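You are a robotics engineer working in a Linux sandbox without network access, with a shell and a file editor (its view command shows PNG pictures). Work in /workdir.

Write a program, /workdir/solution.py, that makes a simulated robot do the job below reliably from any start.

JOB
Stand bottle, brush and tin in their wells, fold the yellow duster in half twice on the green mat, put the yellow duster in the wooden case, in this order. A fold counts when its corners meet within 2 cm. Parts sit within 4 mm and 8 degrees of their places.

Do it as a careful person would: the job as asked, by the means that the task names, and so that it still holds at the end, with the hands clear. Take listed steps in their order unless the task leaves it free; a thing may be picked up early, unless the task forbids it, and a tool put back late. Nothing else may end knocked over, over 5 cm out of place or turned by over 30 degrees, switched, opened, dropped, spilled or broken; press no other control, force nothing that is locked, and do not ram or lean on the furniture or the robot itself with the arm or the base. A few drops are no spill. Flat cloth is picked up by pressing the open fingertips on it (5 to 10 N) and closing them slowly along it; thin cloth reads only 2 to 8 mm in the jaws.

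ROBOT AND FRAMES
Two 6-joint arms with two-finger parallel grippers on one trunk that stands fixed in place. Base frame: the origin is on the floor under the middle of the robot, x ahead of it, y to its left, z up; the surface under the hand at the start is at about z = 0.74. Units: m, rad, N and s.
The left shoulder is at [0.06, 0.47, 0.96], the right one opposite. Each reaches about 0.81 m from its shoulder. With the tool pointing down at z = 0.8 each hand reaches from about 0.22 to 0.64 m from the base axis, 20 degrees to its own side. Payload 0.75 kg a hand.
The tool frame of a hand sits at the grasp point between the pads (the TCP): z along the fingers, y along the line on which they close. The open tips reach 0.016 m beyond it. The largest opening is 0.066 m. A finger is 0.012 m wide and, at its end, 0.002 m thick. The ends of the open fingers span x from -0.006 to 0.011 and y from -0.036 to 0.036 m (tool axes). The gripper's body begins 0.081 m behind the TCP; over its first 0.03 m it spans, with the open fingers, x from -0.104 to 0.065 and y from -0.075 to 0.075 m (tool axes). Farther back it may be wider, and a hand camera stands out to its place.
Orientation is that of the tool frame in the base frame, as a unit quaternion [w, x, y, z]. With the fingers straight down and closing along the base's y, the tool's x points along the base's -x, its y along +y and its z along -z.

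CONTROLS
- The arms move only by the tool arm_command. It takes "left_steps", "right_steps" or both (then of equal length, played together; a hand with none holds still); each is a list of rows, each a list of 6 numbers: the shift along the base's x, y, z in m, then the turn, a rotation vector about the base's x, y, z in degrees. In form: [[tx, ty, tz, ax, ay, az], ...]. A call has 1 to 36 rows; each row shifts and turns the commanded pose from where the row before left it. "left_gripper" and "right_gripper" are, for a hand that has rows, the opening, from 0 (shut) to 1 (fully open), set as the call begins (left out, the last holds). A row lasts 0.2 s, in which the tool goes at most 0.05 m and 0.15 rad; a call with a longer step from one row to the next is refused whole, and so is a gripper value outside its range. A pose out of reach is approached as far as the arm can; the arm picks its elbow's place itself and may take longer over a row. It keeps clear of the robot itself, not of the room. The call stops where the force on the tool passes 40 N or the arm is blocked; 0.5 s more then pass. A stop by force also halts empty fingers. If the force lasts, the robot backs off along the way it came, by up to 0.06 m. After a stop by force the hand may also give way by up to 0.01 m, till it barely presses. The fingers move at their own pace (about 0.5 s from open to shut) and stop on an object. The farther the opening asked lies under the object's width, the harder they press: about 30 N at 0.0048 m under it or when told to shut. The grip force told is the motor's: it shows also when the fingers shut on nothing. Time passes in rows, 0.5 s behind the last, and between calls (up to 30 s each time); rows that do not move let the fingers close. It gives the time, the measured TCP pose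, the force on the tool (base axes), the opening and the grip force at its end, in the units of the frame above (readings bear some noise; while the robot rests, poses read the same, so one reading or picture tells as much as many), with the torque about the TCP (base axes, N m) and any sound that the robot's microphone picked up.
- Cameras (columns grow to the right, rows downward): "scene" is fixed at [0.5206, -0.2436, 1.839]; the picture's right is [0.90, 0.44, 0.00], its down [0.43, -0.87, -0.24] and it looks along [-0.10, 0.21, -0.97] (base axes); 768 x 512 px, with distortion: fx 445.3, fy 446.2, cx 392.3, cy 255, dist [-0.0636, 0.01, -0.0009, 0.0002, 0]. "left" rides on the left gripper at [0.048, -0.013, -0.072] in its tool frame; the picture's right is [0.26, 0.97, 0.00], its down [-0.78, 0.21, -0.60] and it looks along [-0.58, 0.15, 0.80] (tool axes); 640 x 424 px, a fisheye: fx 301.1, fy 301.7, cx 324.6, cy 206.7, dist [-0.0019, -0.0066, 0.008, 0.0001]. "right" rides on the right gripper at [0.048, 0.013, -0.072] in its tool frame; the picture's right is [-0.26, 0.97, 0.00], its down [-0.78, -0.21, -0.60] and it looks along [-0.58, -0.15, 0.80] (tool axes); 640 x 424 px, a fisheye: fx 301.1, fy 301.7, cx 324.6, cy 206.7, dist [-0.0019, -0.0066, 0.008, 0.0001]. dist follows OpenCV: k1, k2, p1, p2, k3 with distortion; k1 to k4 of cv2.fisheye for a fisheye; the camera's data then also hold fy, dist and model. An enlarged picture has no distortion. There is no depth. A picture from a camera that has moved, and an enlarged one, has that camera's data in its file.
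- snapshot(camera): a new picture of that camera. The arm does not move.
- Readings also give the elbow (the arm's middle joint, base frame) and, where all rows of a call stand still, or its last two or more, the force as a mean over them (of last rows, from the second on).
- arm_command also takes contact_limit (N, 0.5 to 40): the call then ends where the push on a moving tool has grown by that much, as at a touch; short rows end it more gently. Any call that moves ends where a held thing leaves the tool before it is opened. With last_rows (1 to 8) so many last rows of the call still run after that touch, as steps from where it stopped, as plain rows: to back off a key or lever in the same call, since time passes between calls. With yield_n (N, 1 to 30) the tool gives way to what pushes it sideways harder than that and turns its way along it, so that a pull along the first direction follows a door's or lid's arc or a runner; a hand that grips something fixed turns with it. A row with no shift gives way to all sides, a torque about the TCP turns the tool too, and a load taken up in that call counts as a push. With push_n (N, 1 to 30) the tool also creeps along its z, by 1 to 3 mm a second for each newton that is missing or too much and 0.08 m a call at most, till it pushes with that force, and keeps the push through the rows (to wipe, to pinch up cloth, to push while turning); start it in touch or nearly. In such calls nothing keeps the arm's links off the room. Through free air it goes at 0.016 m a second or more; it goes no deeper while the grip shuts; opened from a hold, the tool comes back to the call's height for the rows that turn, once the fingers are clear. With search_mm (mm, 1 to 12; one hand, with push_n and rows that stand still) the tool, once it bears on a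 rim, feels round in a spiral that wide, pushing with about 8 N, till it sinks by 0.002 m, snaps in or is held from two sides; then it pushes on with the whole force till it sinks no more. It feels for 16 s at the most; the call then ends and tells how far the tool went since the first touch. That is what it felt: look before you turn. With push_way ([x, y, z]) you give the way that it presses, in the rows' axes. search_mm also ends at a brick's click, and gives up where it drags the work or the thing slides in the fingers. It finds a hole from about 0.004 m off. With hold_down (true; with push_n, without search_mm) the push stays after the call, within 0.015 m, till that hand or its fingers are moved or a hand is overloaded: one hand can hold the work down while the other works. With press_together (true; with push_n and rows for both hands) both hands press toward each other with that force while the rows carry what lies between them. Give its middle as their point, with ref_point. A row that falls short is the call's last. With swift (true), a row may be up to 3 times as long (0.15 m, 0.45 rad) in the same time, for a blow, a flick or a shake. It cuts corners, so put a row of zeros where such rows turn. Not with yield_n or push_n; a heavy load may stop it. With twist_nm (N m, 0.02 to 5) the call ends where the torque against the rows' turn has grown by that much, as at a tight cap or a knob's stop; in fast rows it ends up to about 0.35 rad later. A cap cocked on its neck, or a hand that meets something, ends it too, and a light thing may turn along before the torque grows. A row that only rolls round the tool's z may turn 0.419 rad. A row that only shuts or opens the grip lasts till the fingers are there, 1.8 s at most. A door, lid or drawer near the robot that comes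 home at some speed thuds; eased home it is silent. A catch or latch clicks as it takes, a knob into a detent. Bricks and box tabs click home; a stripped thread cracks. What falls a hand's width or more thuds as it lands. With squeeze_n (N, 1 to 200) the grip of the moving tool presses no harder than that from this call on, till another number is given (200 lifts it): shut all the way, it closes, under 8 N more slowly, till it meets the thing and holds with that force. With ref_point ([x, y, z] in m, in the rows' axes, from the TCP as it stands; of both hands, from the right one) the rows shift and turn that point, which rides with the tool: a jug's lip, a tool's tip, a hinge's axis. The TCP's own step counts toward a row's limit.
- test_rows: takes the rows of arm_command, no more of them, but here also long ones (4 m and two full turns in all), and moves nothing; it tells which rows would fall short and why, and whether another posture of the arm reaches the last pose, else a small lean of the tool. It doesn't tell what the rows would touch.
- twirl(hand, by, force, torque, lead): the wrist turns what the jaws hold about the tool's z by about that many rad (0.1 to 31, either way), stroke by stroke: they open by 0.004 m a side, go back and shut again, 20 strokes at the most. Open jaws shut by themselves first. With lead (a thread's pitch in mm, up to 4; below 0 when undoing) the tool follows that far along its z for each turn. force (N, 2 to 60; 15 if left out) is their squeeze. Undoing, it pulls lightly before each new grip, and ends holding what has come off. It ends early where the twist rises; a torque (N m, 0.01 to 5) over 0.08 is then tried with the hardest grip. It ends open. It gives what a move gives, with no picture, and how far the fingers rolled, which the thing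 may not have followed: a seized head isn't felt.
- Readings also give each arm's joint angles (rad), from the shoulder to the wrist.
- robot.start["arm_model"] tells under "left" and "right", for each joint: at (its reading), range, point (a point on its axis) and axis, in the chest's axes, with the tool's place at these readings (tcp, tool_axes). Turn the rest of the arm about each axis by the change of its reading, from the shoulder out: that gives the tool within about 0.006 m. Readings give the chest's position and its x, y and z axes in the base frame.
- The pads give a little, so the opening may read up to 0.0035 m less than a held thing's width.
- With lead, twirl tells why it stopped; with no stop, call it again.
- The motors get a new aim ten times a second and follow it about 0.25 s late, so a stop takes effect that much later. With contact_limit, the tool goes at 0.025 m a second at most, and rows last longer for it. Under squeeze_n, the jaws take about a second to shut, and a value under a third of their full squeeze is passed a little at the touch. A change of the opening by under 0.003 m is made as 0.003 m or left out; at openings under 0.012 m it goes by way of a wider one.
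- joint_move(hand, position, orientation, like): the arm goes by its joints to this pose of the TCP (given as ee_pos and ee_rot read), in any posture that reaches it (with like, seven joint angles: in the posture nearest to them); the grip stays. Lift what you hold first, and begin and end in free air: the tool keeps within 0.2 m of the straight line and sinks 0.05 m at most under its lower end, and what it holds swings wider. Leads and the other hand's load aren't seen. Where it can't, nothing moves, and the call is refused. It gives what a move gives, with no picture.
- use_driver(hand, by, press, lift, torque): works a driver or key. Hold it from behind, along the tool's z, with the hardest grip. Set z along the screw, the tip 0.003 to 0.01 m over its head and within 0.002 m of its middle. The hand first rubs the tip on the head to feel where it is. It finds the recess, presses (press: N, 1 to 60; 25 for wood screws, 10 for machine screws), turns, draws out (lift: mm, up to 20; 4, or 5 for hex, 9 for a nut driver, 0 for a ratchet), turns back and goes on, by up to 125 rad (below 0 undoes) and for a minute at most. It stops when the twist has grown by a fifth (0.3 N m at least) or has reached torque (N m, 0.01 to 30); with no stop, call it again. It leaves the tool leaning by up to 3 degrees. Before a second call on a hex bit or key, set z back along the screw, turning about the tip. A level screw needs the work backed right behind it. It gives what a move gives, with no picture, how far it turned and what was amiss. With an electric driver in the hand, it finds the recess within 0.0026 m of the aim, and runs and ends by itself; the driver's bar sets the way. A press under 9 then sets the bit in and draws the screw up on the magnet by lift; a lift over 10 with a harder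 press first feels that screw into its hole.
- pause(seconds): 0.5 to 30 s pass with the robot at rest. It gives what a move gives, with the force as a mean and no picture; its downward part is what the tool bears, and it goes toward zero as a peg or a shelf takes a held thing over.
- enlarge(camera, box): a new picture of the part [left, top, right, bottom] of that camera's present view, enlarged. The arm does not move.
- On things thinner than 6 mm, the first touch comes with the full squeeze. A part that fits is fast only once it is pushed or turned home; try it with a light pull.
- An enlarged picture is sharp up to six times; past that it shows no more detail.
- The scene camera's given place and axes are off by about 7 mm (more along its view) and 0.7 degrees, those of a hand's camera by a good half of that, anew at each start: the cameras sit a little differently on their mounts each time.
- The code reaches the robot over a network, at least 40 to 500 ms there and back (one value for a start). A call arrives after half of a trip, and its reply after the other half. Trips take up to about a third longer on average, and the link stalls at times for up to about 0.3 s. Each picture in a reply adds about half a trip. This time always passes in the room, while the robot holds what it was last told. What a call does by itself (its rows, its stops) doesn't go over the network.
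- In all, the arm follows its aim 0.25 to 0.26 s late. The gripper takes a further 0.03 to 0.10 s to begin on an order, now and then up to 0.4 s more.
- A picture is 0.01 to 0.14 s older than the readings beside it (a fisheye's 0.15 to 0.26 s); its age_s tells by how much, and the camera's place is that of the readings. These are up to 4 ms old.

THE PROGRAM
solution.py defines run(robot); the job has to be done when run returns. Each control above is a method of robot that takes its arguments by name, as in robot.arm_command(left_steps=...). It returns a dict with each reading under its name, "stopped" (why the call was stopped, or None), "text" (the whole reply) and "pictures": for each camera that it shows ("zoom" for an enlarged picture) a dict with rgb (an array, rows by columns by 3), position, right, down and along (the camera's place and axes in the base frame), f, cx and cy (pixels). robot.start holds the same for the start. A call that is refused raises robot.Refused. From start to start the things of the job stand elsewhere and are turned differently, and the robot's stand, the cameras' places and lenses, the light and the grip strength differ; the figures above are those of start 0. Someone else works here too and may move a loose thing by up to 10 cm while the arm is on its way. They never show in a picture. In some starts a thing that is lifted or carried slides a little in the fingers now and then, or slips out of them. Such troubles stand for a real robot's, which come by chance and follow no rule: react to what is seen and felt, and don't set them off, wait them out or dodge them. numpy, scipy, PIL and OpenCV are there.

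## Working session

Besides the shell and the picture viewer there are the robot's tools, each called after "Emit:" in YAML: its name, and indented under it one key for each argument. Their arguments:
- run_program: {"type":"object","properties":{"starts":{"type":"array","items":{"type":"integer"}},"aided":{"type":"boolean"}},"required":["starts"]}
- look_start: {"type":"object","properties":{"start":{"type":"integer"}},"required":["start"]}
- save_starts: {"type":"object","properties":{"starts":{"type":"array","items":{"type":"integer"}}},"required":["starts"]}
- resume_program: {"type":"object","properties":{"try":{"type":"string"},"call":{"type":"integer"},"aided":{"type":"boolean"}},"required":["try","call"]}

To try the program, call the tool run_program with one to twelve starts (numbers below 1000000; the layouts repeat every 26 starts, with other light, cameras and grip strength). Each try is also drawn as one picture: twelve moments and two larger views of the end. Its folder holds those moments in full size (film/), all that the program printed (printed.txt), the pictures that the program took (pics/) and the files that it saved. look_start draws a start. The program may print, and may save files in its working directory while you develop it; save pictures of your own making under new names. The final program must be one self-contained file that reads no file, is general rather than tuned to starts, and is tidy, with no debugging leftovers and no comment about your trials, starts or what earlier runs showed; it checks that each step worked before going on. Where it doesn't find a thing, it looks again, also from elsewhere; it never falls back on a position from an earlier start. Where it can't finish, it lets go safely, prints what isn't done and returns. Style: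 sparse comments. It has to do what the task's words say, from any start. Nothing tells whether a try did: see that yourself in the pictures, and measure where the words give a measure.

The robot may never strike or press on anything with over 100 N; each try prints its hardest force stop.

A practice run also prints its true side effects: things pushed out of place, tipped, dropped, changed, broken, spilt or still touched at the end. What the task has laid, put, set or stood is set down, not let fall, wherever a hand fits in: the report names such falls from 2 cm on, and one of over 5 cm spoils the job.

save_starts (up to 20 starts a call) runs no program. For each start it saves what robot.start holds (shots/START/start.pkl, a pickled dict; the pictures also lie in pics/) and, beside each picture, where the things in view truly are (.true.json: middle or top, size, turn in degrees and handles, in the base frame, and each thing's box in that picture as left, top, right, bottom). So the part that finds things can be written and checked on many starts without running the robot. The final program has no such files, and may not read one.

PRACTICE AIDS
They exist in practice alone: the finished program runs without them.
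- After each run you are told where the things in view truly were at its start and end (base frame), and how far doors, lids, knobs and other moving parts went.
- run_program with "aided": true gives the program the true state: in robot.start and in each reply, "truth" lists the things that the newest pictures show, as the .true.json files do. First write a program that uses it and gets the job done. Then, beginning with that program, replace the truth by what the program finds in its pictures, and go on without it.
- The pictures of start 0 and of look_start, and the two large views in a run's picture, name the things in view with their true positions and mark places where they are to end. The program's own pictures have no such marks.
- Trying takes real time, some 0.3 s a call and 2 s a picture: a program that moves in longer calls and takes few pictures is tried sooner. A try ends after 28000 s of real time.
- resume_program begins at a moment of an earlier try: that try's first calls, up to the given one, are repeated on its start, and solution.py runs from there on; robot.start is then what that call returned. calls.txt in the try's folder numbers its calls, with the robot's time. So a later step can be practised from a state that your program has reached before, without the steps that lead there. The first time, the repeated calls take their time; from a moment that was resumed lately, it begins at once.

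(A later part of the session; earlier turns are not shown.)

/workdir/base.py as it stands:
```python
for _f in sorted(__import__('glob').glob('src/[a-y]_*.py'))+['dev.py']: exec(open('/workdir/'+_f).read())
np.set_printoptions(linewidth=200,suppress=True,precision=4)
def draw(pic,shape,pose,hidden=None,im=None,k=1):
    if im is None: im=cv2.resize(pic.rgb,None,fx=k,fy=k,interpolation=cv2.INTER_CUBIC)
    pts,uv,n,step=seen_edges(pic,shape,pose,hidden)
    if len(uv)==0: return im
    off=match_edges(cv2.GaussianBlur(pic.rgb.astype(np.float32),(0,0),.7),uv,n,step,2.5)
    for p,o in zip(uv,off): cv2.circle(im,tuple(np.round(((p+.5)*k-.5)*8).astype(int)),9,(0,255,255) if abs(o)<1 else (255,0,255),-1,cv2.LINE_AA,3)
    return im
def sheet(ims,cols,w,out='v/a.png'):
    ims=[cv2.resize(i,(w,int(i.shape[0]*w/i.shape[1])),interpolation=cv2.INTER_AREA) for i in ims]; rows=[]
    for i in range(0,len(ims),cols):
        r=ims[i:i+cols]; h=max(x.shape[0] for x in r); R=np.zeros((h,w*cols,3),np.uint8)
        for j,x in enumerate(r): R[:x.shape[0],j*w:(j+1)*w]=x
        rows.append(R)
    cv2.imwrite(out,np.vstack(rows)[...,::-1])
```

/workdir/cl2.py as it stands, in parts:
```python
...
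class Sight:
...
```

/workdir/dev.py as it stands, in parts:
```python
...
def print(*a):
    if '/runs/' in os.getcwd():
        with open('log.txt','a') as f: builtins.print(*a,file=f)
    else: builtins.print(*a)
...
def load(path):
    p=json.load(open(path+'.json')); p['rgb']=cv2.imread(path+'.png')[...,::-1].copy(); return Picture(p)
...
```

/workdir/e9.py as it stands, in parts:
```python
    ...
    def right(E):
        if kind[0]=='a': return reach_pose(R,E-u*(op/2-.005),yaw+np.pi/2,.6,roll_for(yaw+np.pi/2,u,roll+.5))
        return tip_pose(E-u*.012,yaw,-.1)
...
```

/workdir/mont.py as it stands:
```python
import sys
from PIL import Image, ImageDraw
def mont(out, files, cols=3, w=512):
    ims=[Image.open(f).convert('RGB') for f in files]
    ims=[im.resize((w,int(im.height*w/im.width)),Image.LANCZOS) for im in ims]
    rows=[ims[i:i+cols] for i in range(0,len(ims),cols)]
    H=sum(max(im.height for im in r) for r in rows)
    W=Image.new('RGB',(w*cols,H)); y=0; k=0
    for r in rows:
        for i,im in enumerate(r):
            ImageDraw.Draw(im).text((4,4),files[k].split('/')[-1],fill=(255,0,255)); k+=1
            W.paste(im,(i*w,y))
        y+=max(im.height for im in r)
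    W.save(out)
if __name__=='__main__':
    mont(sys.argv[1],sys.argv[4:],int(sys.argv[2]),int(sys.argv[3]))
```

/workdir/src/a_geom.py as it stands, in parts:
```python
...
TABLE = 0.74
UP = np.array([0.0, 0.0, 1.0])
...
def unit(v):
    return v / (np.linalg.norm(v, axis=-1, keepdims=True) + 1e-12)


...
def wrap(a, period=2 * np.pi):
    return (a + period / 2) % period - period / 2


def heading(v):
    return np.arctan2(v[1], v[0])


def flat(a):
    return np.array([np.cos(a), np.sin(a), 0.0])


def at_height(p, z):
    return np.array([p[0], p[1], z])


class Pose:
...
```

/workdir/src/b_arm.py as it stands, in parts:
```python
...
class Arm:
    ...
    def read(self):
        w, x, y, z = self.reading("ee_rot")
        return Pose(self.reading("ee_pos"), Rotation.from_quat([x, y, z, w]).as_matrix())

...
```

View /workdir/v/a.png

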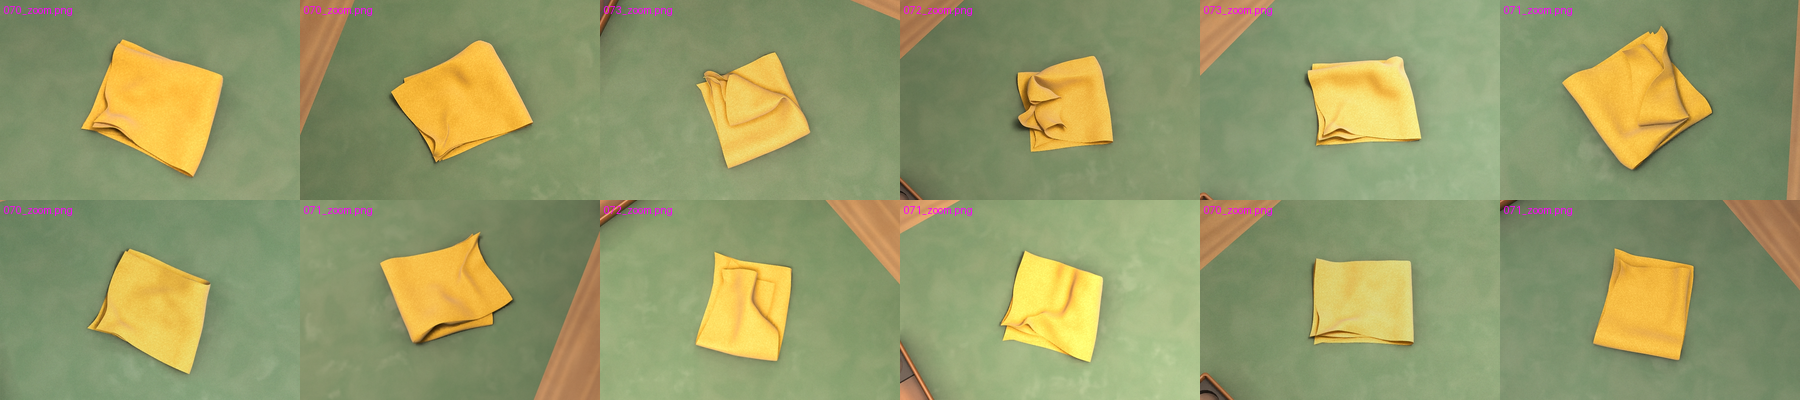

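```bash
cd /workdir; cat > t28.py <<'EOF'
exec(open('base.py').read()); exec(open('cl2.py').read())
import glob,re
ims=[]
for st in (2,8,13,28,34,29,39,48):
    d=pickle.load(open(f'cache/{st}.pkl','rb')); f=sorted(glob.glob(f'runs/034_start{st}/pics/*zoom.png'))[-1][:-4]
    pic=load(f); pic.pose=Pose(*d['view']); line=[l for l in open(f'runs/034_start{st}/log.txt') if l.startswith('FOLD2')][0]
    k=np.array(eval(re.search(r'(\[\[.*\]\])',line).group(1)))/1e3
    S=Sight(pic,z=TABLE+.008,low=(.3,-.15),high=(.68,.2)); c=S.outline; D=at_height(k[3],TABLE); s=flat(np.pi/4)
    for _ in range(3):
        v=np.cross(s,UP); a,b=(c-D)@s,(c-D)@v; m=(a<-.06)&(a>-.125)&(b>.08); s=unit(s+v*np.polyfit(a[m],b[m],1)[0])
    fold=[np.median(a[(abs(b-t)<.008)&(a<-.1)]) for t in (.025,.1)]
    print(st,np.round(np.degrees(heading(s))),np.round(np.array(fold)*1e3),'spine',round(np.median(b[m])*1e3),'BC',((k[1:3]-D)@np.array([s,v,UP]).T*1e3).round().tolist())
    ims.append(pic.rgb)
    for f in sorted(glob.glob(f'runs/034_start{st}/pics/*right.png'))[-5:]:
        if st in (8,2,29): ims.append(cv2.imread(f)[...,::-1])
    if st not in (8,2,29): ims.pop()
sheet(ims,6,330)
EOF
python3 t28.py
```

```text
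Traceback (most recent call last):
  File "/workdir/t28.py", line 10, in <module>
    v=np.cross(s,UP); a,b=(c-D)@s,(c-D)@v; m=(a<-.06)&(a>-.125)&(b>.08); s=unit(s+v*np.polyfit(a[m],b[m],1)[0])
                                                                                    ~~~~~~~~~~^^^^^^^^^^^^^
TypeError: expected non-empty vector for x
```

View /workdir/v/a.png

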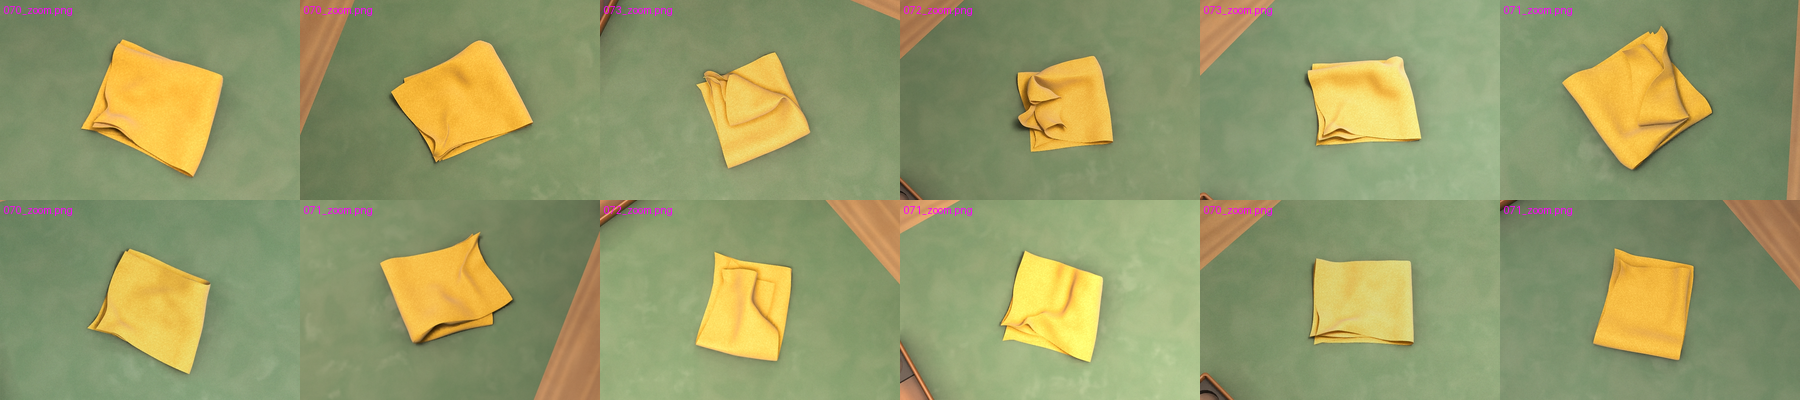

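```bash
cd /workdir; python3 - <<'EOF'
s=open('t28.py').read()
s=s.replace("""    for _ in range(3):
        v=np.cross(s,UP); a,b=(c-D)@s,(c-D)@v; m=(a<-.06)&(a>-.125)&(b>.08); s=unit(s+v*np.polyfit(a[m],b[m],1)[0])
""","""    s=flat(wrap(np.radians(cv2.minAreaRect(c[:,:2].astype(np.float32))[2])-.8,np.pi/2)+.8)
    for _ in range(3):
        v=np.cross(s,UP); a,b=(c-D)@s,(c-D)@v; m=(a<-.03)&(a>-.11)&(b>.08)
        if m.sum()<5: print(a.min(),a.max(),b.min(),b.max(),D); break
        s=unit(s+v*np.polyfit(a[m],b[m],1)[0])
""")
open('t28.py','w').write(s)
EOF
python3 t28.py 2>&1 | tail -12
```

```text
numpy/_core/fromnumeric.py:3860: RuntimeWarning: Mean of empty slice.
  return _methods._mean(a, axis=axis, dtype=dtype,
numpy/_core/_methods.py:144: RuntimeWarning: invalid value encountered in scalar divide
  ret = ret.dtype.type(ret / rcount)
2 60.0 [-148. -141.] spine 114 BC [[-15.0, -7.0, 24.0], [-13.0, 1.0, 19.0]]
8 49.0 [-132. -134.] spine 115 BC [[10.0, -1.0, 12.0], [10.0, 10.0, 5.0]]
13 45.0 [-136. -119.] spine 117 BC [[0.0, -1.0, 21.0], [-7.0, 6.0, 22.0]]
28 48.0 [-137. -120.] spine 118 BC [[-3.0, -6.0, 21.0], [-3.0, -6.0, 23.0]]
34 40.0 [-122. -113.] spine 120 BC [[15.0, -8.0, 12.0], [26.0, -6.0, 16.0]]
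29 -28.0 [nan nan] spine 129 BC [[16.0, 8.0, 15.0], [15.0, 7.0, 16.0]]
39 46.0 [-129. -130.] spine 119 BC [[13.0, 5.0, 12.0], [4.0, 3.0, 20.0]]
48 43.0 [-145. -144.] spine 115 BC [[-9.0, -2.0, 17.0], [-12.0, 6.0, 17.0]]
```

View /workdir/v/a.png

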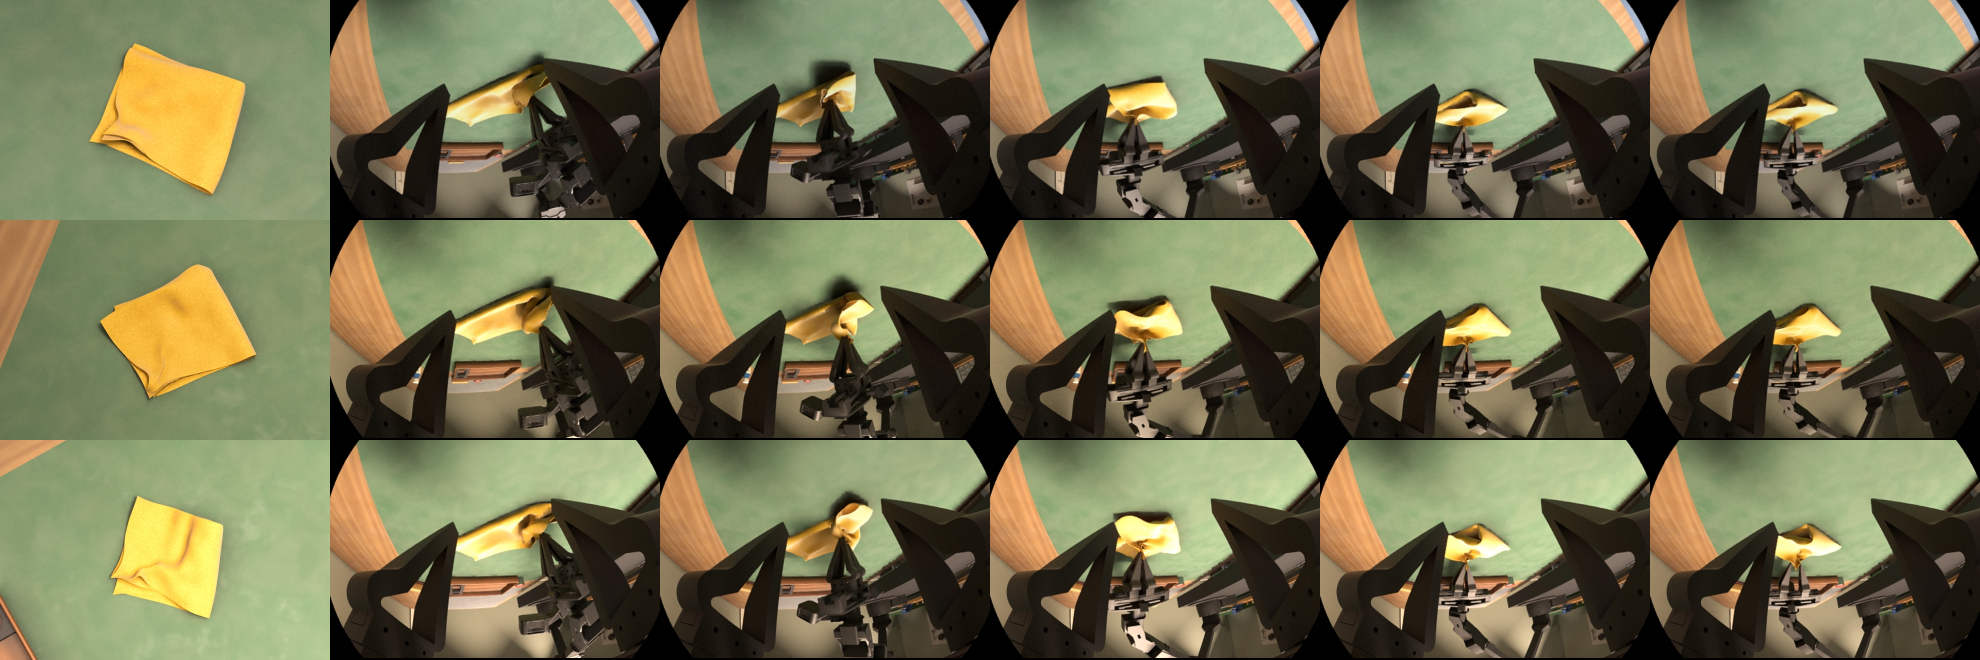

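```bash
cd /workdir; ls runs/034_start8/pics | grep png | tr '\n' ' '; f=""; for s in 8 13; do f="$f $(ls runs/034_start$s/pics/*left.png | tail -5 | head -3) $(ls runs/034_start$s/pics/*zoom.png | tail -3 | head -2)"; done; python3 mont.py v/a.png 5 390 $f
```

```text
000_left.png 000_right.png 000_scene.png 012_zoom.png 015_left.png 016_right.png 026_left.png 029_zoom.png 031_left.png 041_zoom.png 054_right.png 057_right.png 059_right.png 061_right.png 062_left.png 065_right.png 066_left.png 070_zoom.png 
```

View /workdir/v/a.png

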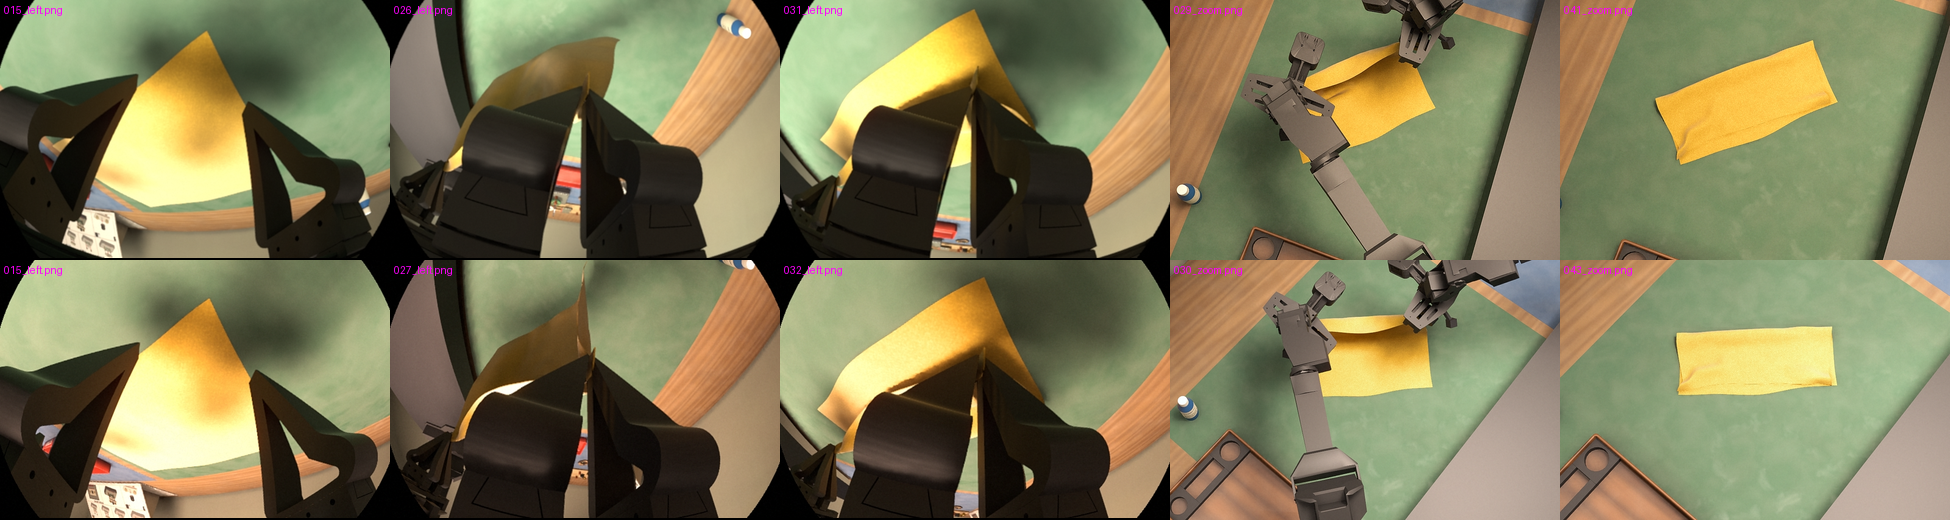

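```bash
cd /workdir && ls && wc -l src/*.py *.py && cat src/a_geom.py src/b_arm.py
```

```text
__pycache__
base.py
bx.sh
cache
cache.sh
cl.py
cl2.py
cl3.py
cl4.py
cl5.py
cl6.py
cl7.py
cl8.py
cl9.py
cm.py
crop.py
dev.py
e1.py
e10.py
e11.py
e12.py
e13.py
e14.py
e15.py
e16.py
e17.py
e18.py
e19.py
e2.py
e20.py
e21.py
e22.py
e23.py
e24.py
e25.py
e26.py
e3.py
e4.py
e5.py
e6.py
e7.py
e8.py
e9.py
film.py
kin.py
lg.py
lib0.py
mk.sh
mont.py
pics
runs
shots
solution.py
src
start0
t1.py
t10.py
t11.py
t12.py
t13.py
t14.py
t15.py
t16.py
t17.py
t18.py
t19.py
t2.py
t20.py
t21.py
t22.py
t23.py
t24.py
t25.py
t26.py
t27.py
t28.py
t3.py
t4.py
t5.py
t6.py
t7.py
t8.py
t9.py
v
zm.sh
   174 src/a_geom.py
   172 src/b_arm.py
   215 src/c_fit.py
   155 src/d_survey.py
    16 base.py
    60 cl.py
   145 cl2.py
    49 cl3.py
    53 cl4.py
    77 cl5.py
    68 cl6.py
   101 cl7.py
    35 cl8.py
    30 cl9.py
    62 cm.py
     7 crop.py
    36 dev.py
    29 e1.py
    56 e10.py
    19 e11.py
    32 e12.py
    24 e13.py
    26 e14.py
    24 e15.py
    11 e16.py
    24 e17.py
    21 e18.py
    15 e19.py
    21 e2.py
    28 e20.py
     9 e21.py
     9 e22.py
    14 e23.py
    24 e24.py
    30 e25.py
    21 e26.py
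    39 e3.py
    41 e4.py
    28 e5.py
    15 e6.py
    35 e7.py
    12 e8.py
    83 e9.py
     7 film.py
    25 kin.py
    13 lg.py
    55 lib0.py
    16 mont.py
  1393 solution.py
    11 t1.py
    34 t10.py
    15 t11.py
    39 t12.py
     9 t13.py
     9 t14.py
    15 t15.py
    19 t16.py
     8 t17.py
    24 t18.py
    16 t19.py
    19 t2.py
    39 t20.py
    16 t21.py
     7 t22.py
    35 t23.py
    19 t24.py
    18 t25.py
    17 t26.py
     8 t27.py
    20 t28.py
    16 t3.py
    21 t4.py
    15 t5.py
     9 t6.py
    20 t7.py
    14 t8.py
    38 t9.py
  4184 total
import cv2
import numpy as np
from scipy.optimize import least_squares
from scipy.spatial.transform import Rotation

TABLE = 0.74
UP = np.array([0.0, 0.0, 1.0])
SHOULDER = {"left": np.array([0.06, 0.47, 0.96]), "right": np.array([0.06, -0.47, 0.96])}
UPPER_ARM, ELBOW_KINK = np.hypot(0.3, 0.06), np.arctan2(0.06, 0.3)
FOREARM, HAND = 0.3, 0.1997


class Trouble(Exception):
    """A step that could not be done."""


# ---------------------------------------------------------------- geometry

def unit(v):
    return v / (np.linalg.norm(v, axis=-1, keepdims=True) + 1e-12)


def norm(v):
    return np.linalg.norm(v, axis=-1)


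def rot(v):
    return cv2.Rodrigues(np.asarray(v, float))[0]


def rotvec(R):
    return Rotation.from_matrix(R).as_rotvec()


def rot_y(a):
    c, s = np.cos(a), np.sin(a)
    return np.array([[c, 0, s], [0, 1, 0], [-s, 0, c]])


def rot_z(a):
    c, s = np.cos(a), np.sin(a)
    return np.array([[c, -s, 0], [s, c, 0], [0, 0, 1]])


def wrap(a, period=2 * np.pi):
    return (a + period / 2) % period - period / 2


def heading(v):
    return np.arctan2(v[1], v[0])


def flat(a):
    return np.array([np.cos(a), np.sin(a), 0.0])


def at_height(p, z):
    return np.array([p[0], p[1], z])


class Pose:
    def __init__(self, p=(0, 0, 0), R=np.eye(3)):
        self.p, self.R = np.array(p, float), np.array(R, float)

    def __matmul__(self, other):
        if isinstance(other, Pose):
            return Pose(self.p + self.R @ other.p, self.R @ other.R)
        return np.asarray(other, float) @ self.R.T + self.p

    def __add__(self, shift):
        return Pose(self.p + shift, self.R)

    def __sub__(self, shift):
        return Pose(self.p - shift, self.R)

    def inv(self):
        return Pose(-self.R.T @ self.p, self.R.T)

    def nudged(self, x):
        return Pose(self.p + x[:3], rot(x[3:6]) @ self.R)

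    def gap(self, other):
        return np.r_[other.p - self.p, rotvec(other.R @ self.R.T)]

    def toward(self, other, t):
        return self.nudged(self.gap(other) * t)

    @property
    def yaw(self):
        return heading(self.R[:, 0])

    @property
    def lean(self):
        return np.arccos(np.clip(self.R[2, 2], -1, 1))


def tool_axes(yaw, tilt=0.0):
    """Fingers closing level and across the heading yaw, leaning toward it by tilt."""
    return rot_z(yaw) @ rot_y(-tilt) @ np.diag([-1.0, 1.0, -1.0])


def forward(side, q):
    R = rot_z(q[0])
    p = SHOULDER[side] + R @ rot_y(q[1]) @ [0.06, 0, 0.3]
    R = R @ rot_y(q[1] + q[2])
    p = p + R[:, 2] * FOREARM
    R = R @ rot_z(q[3]) @ rot_y(q[4]) @ rot_z(q[5])
    return Pose(p + R[:, 2] * HAND, R)


def inverse(side, pose):
    """Joint angles for a pose; out of reach, those of the stretched arm."""
    w = pose.p - pose.R[:, 2] * HAND - SHOULDER[side]
    waist, r = heading(w), np.hypot(w[0], w[1])
    bend = np.arccos(np.clip((w @ w - UPPER_ARM ** 2 - FOREARM ** 2) / (2 * UPPER_ARM * FOREARM), -1, 1))
    lift = np.arctan2(r, w[2]) - np.arctan2(FOREARM * np.sin(bend), UPPER_ARM + FOREARM * np.cos(bend))
    M = (rot_z(waist) @ rot_y(lift + bend)).T @ pose.R
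    return np.array([waist, lift - ELBOW_KINK, bend + ELBOW_KINK, np.arctan2(M[1, 2], M[0, 2]),
                     np.arccos(np.clip(M[2, 2], -1, 1)), np.arctan2(M[2, 1], -M[2, 0])])


class Picture:
    def __init__(self, data):
        self.rgb = np.asarray(data["rgb"])
        u, _, v = np.linalg.svd(np.array([data["right"], data["down"], data["along"]], float).T)
        self.told = self.pose = Pose(data["position"], u @ v)
        self.focal = np.array([data["f"], data.get("fy", data["f"])], float)
        self.middle = np.array([data["cx"], data["cy"]], float)
        self.model = data.get("model")
        self.dist = np.array(data.get("dist", np.zeros(5)), float)
        self.size = np.array(self.rgb.shape[1::-1])

    def project(self, points, pose=None):
        pose = pose or self.pose
        c = (np.asarray(points, float) - pose.p) @ pose.R
        xy, z = c[..., :2], c[..., 2:]
        if self.model == "fisheye":
            r = norm(xy)[..., None] + 1e-12
            t = np.arctan2(r, z)
            xy = xy / r * t * (1 + np.polyval(np.r_[self.dist[3::-1], 0], t * t))
        else:
            xy = xy / np.maximum(z, 1e-3)
            if self.dist.any():
                k1, k2, p1, p2, k3 = self.dist
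                r2 = (xy ** 2).sum(-1, keepdims=True)
                skew = 2 * xy * (xy @ [p2, p1])[..., None] + r2 * [p2, p1]
                xy = xy * (1 + np.polyval([k3, k2, k1, 0], np.minimum(r2, 1.5))) + skew
        return xy * self.focal + self.middle

    def rays(self, pixels):
        pixels = np.asarray(pixels, float)
        q = ((pixels - self.middle) / self.focal).reshape(-1, 1, 2)
        if self.model == "fisheye":
            q = cv2.fisheye.undistortPoints(q, np.eye(3), self.dist[:4])
        elif self.dist.any():
            q = cv2.undistortPoints(q, np.eye(3), self.dist)
        d = np.c_[q.reshape(-1, 2), np.ones(len(q))] @ self.pose.R.T
        return unit(d).reshape(pixels.shape[:-1] + (3,))

    def on_plane(self, pixels, z):
        d = self.rays(pixels)
        return self.pose.p + d * (z - self.pose.p[2]) / np.minimum(d[..., 2:], -1e-3)

    def holds(self, pixels, margin=0):
        inside = ((pixels >= margin) & (pixels <= self.size - 1 - margin)).all(-1)
        if self.model == "fisheye":
            inside &= norm(pixels - self.middle) < 315 - margin
        return inside

    def box(self, points, margin=0):
        uv = self.project(points)
        low = np.clip(uv.min(0) - margin, 0, self.size - 24)
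        high = np.clip(uv.max(0) + margin, low + 24, self.size)
        return [int(v) for v in np.r_[low, high]]


# ---------------------------------------------------------------- arms

JOINT_PLAY = np.array([0.5, 0.5, 1.0, 2.0, 2.0, 3.0]) / 1e3
FULL_OPEN = 0.066


def friction_leads(q):
    """How far the command has to lead joints that turn back, and joints that turn ahead."""
    wrist = UPPER_ARM * np.sin(q[1] + ELBOW_KINK) + FOREARM * np.sin(q[1] + q[2])
    hand = HAND * (np.sin(q[1] + q[2]) * np.cos(q[4]) + np.cos(q[1] + q[2]) * np.sin(q[4]) * np.cos(q[3]))
    return np.array([[-2.0, -3 - 74 * wrist - 23 * hand, -14.0, -3.0, -3.5, -3.5],
                     [1.5, 9 - 26 * wrist - 25 * hand, -1.0, 3.0, 3.5, 3.0]]) / 1e3


def slack(q):
    """How far a posture is from the stretched arm, the straight wrist and the joints' ends (rad)."""
    return min(q[2] - 0.5, 2.9 - q[2], q[4] - 0.3, 2.1 - q[4], 2.9 - abs(q[3]), 2.9 - abs(q[5]), 1.15 - q[1])


class Arm:
    """One arm. Poses and joint angles are the true ones: the readings corrected by the surveyed offsets."""

    def __init__(self, rig, side):
        self.rig, self.side = rig, side
        self.sign = 1 if side == "left" else -1
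        self.offsets, self.mount_error = np.zeros(6), np.zeros(6)
        self.mount = self.read.inv() @ Picture(rig.state["pictures"][side]).told
        self.way, self.learned = np.zeros(6), np.zeros((2, 6))
        self.command, self.q = self.read, self.joints

    def reading(self, name):
        return self.rig.state[f"{self.side}_{name}"]

    @property
    def read(self):
        w, x, y, z = self.reading("ee_rot")
        return Pose(self.reading("ee_pos"), Rotation.from_quat([x, y, z, w]).as_matrix())

    @property
    def joints(self):
        return inverse(self.side, self.read) + self.offsets

    @property
    def pose(self):
        return forward(self.side, self.joints)

    @property
    def aim(self):
        return forward(self.side, self.q)

    @property
    def width(self):
        return self.reading("grip_width")

    @property
    def camera(self):
        return self.mount.nudged(self.mount_error)

    def rebase(self, learn=True):
        """Take up the path from where the arm has got to; a free arm also shows its friction."""
        self.q = self.joints
        lead = inverse(self.side, self.command) + self.offsets - self.q
        back, ahead = friction_leads(self.q) + self.learned
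        way = 2 * (lead - back) / np.maximum(ahead - back, 1e-3) - 1
        if learn:
            way = np.where(np.abs(self.way) == 1, self.way * 2, way)
            self.learned += [(way < -1) * (lead - back), (way > 1) * (lead - ahead)]
            overlap = np.maximum(np.diff(friction_leads(self.q) + self.learned, axis=0)[0] * -1 + 1e-3, 0)
            self.learned += [-overlap * (way > 1), overlap * (way < -1)]
        self.way = np.clip(way, -1, 1)

    def resync(self):
        self.command = self.read
        self.learned[:] = 0
        self.rebase(learn=False)

    def commands(self, path):
        out = []
        for q in path:
            self.way = np.clip(self.way + (q - self.q) / JOINT_PLAY, -1, 1)
            self.q = q
            back, ahead = friction_leads(q) + self.learned
            out.append(forward(self.side, q - self.offsets + back + (ahead - back) * (self.way + 1) / 2))
        return out

    def line(self, poses, step=0.04):
        """Joint path along straight lines through the poses."""
        path, last = [], self.aim
        for pose in poses:
            gap = last.gap(pose)
            n = int(max(norm(gap[:3]) / step, norm(gap[3:]) / min(0.12, 6 * step))) + 1
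            path += [inverse(self.side, last.nudged(gap * (i + 1) / n)) for i in range(n)]
            last = pose
        return path

    def swing(self, pose, step=0.04):
        """Joint path straight through joint space."""
        goal = inverse(self.side, pose)
        fine = [forward(self.side, q) for q in np.linspace(self.q, goal, 9)]
        gaps = np.array([a.gap(b) for a, b in zip(fine, fine[1:])])
        n = int(8 * max(norm(gaps[:, :3]).max() / step, norm(gaps[:, 3:]).max() / min(0.13, 4 * step))) + 1
        return list(np.linspace(self.q, goal, n + 1)[1:])

    def follow(self, poses, step=0.04, free=True, **options):
        if free:
            self.rebase()
        return self.rig.play({self: self.line(poses, step)}, **options)

    def settle(self, pose, within=0.001, tries=4):
        for _ in range(tries):
            gap = self.pose.gap(pose)
            if norm(gap[:3]) < within and norm(gap[3:]) < 0.012:
                break
            self.follow([pose], 0.01)

    def grip(self, width, rows=1, **options):
        return self.rig.play({self: [self.q] * rows}, grips={self: width}, **options)

    def look(self, points=None):
        """A picture from this hand, enlarged on the points if there are any."""
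        pic = Picture(self.rig.robot.snapshot(camera=self.side)["pictures"][self.side])
        pic.q = inverse(self.side, pic.told @ self.mount.inv())
        pic.tool = forward(self.side, pic.q + self.offsets)
        pic.pose = pic.tool @ self.camera
        return pic


class Rig:
    def __init__(self, robot):
        self.robot, self.state = robot, robot.start
        self.left, self.right = self.arms = Arm(self, "left"), Arm(self, "right")
        self.overview = Picture(robot.start["pictures"]["scene"])

    def play(self, paths, grips=None, rest=0, **options):
        """Run joint paths side by side; returns why they were stopped, or None."""
        n = max(len(path) for path in paths.values()) + rest
        poses = {arm: arm.commands(path + path[-1:] * (n - len(path))) for arm, path in paths.items()}
        rows = {arm: [] for arm in paths}
        for i in range(n):
            gaps = {arm: arm.command.gap(poses[arm][i]) for arm in paths}
            parts = int(max(max(norm(g[:3]) / 0.049, norm(g[3:]) / 0.147) for g in gaps.values())) + 1
            for arm, g in gaps.items():
                rows[arm] += [[round(float(v) / parts, 7) for v in np.r_[g[:3], np.degrees(g[3:])]]] * parts
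                arm.command = poses[arm][i]
        options.update({arm.side + "_gripper": float(np.clip(w / FULL_OPEN, 0, 1)) for arm, w in (grips or {}).items()})
        for i in range(0, len(next(iter(rows.values()))), 36):
            self.state = self.robot.arm_command(**{a.side + "_steps": r[i:i + 36] for a, r in rows.items()}, **options)
            if self.state["stopped"]:
                for arm in paths:
                    arm.resync()
                return self.state["stopped"]
        return None

    def travel(self, goals, step=0.04, **options):
        for arm in goals:
            arm.rebase()
        return self.play({arm: arm.swing(pose, step) for arm, pose in goals.items()}, **options)

    def park(self, *arms, **options):
        return self.travel({a: Pose([0.24, a.sign * 0.66, 1.0], tool_axes(a.sign * 0.3)) for a in arms or self.arms},
                           **options)

    def look(self, points=None):
        """A picture from the scene camera, enlarged on the points if there are any."""
        if points is None:
            pic = Picture(self.robot.snapshot(camera="scene")["pictures"]["scene"])
        else:
            pic = Picture(self.robot.enlarge(camera="scene", box=self.overview.box(points, 3))["pictures"]["zoom"])
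        pic.pose = self.overview.pose
        return pic
```

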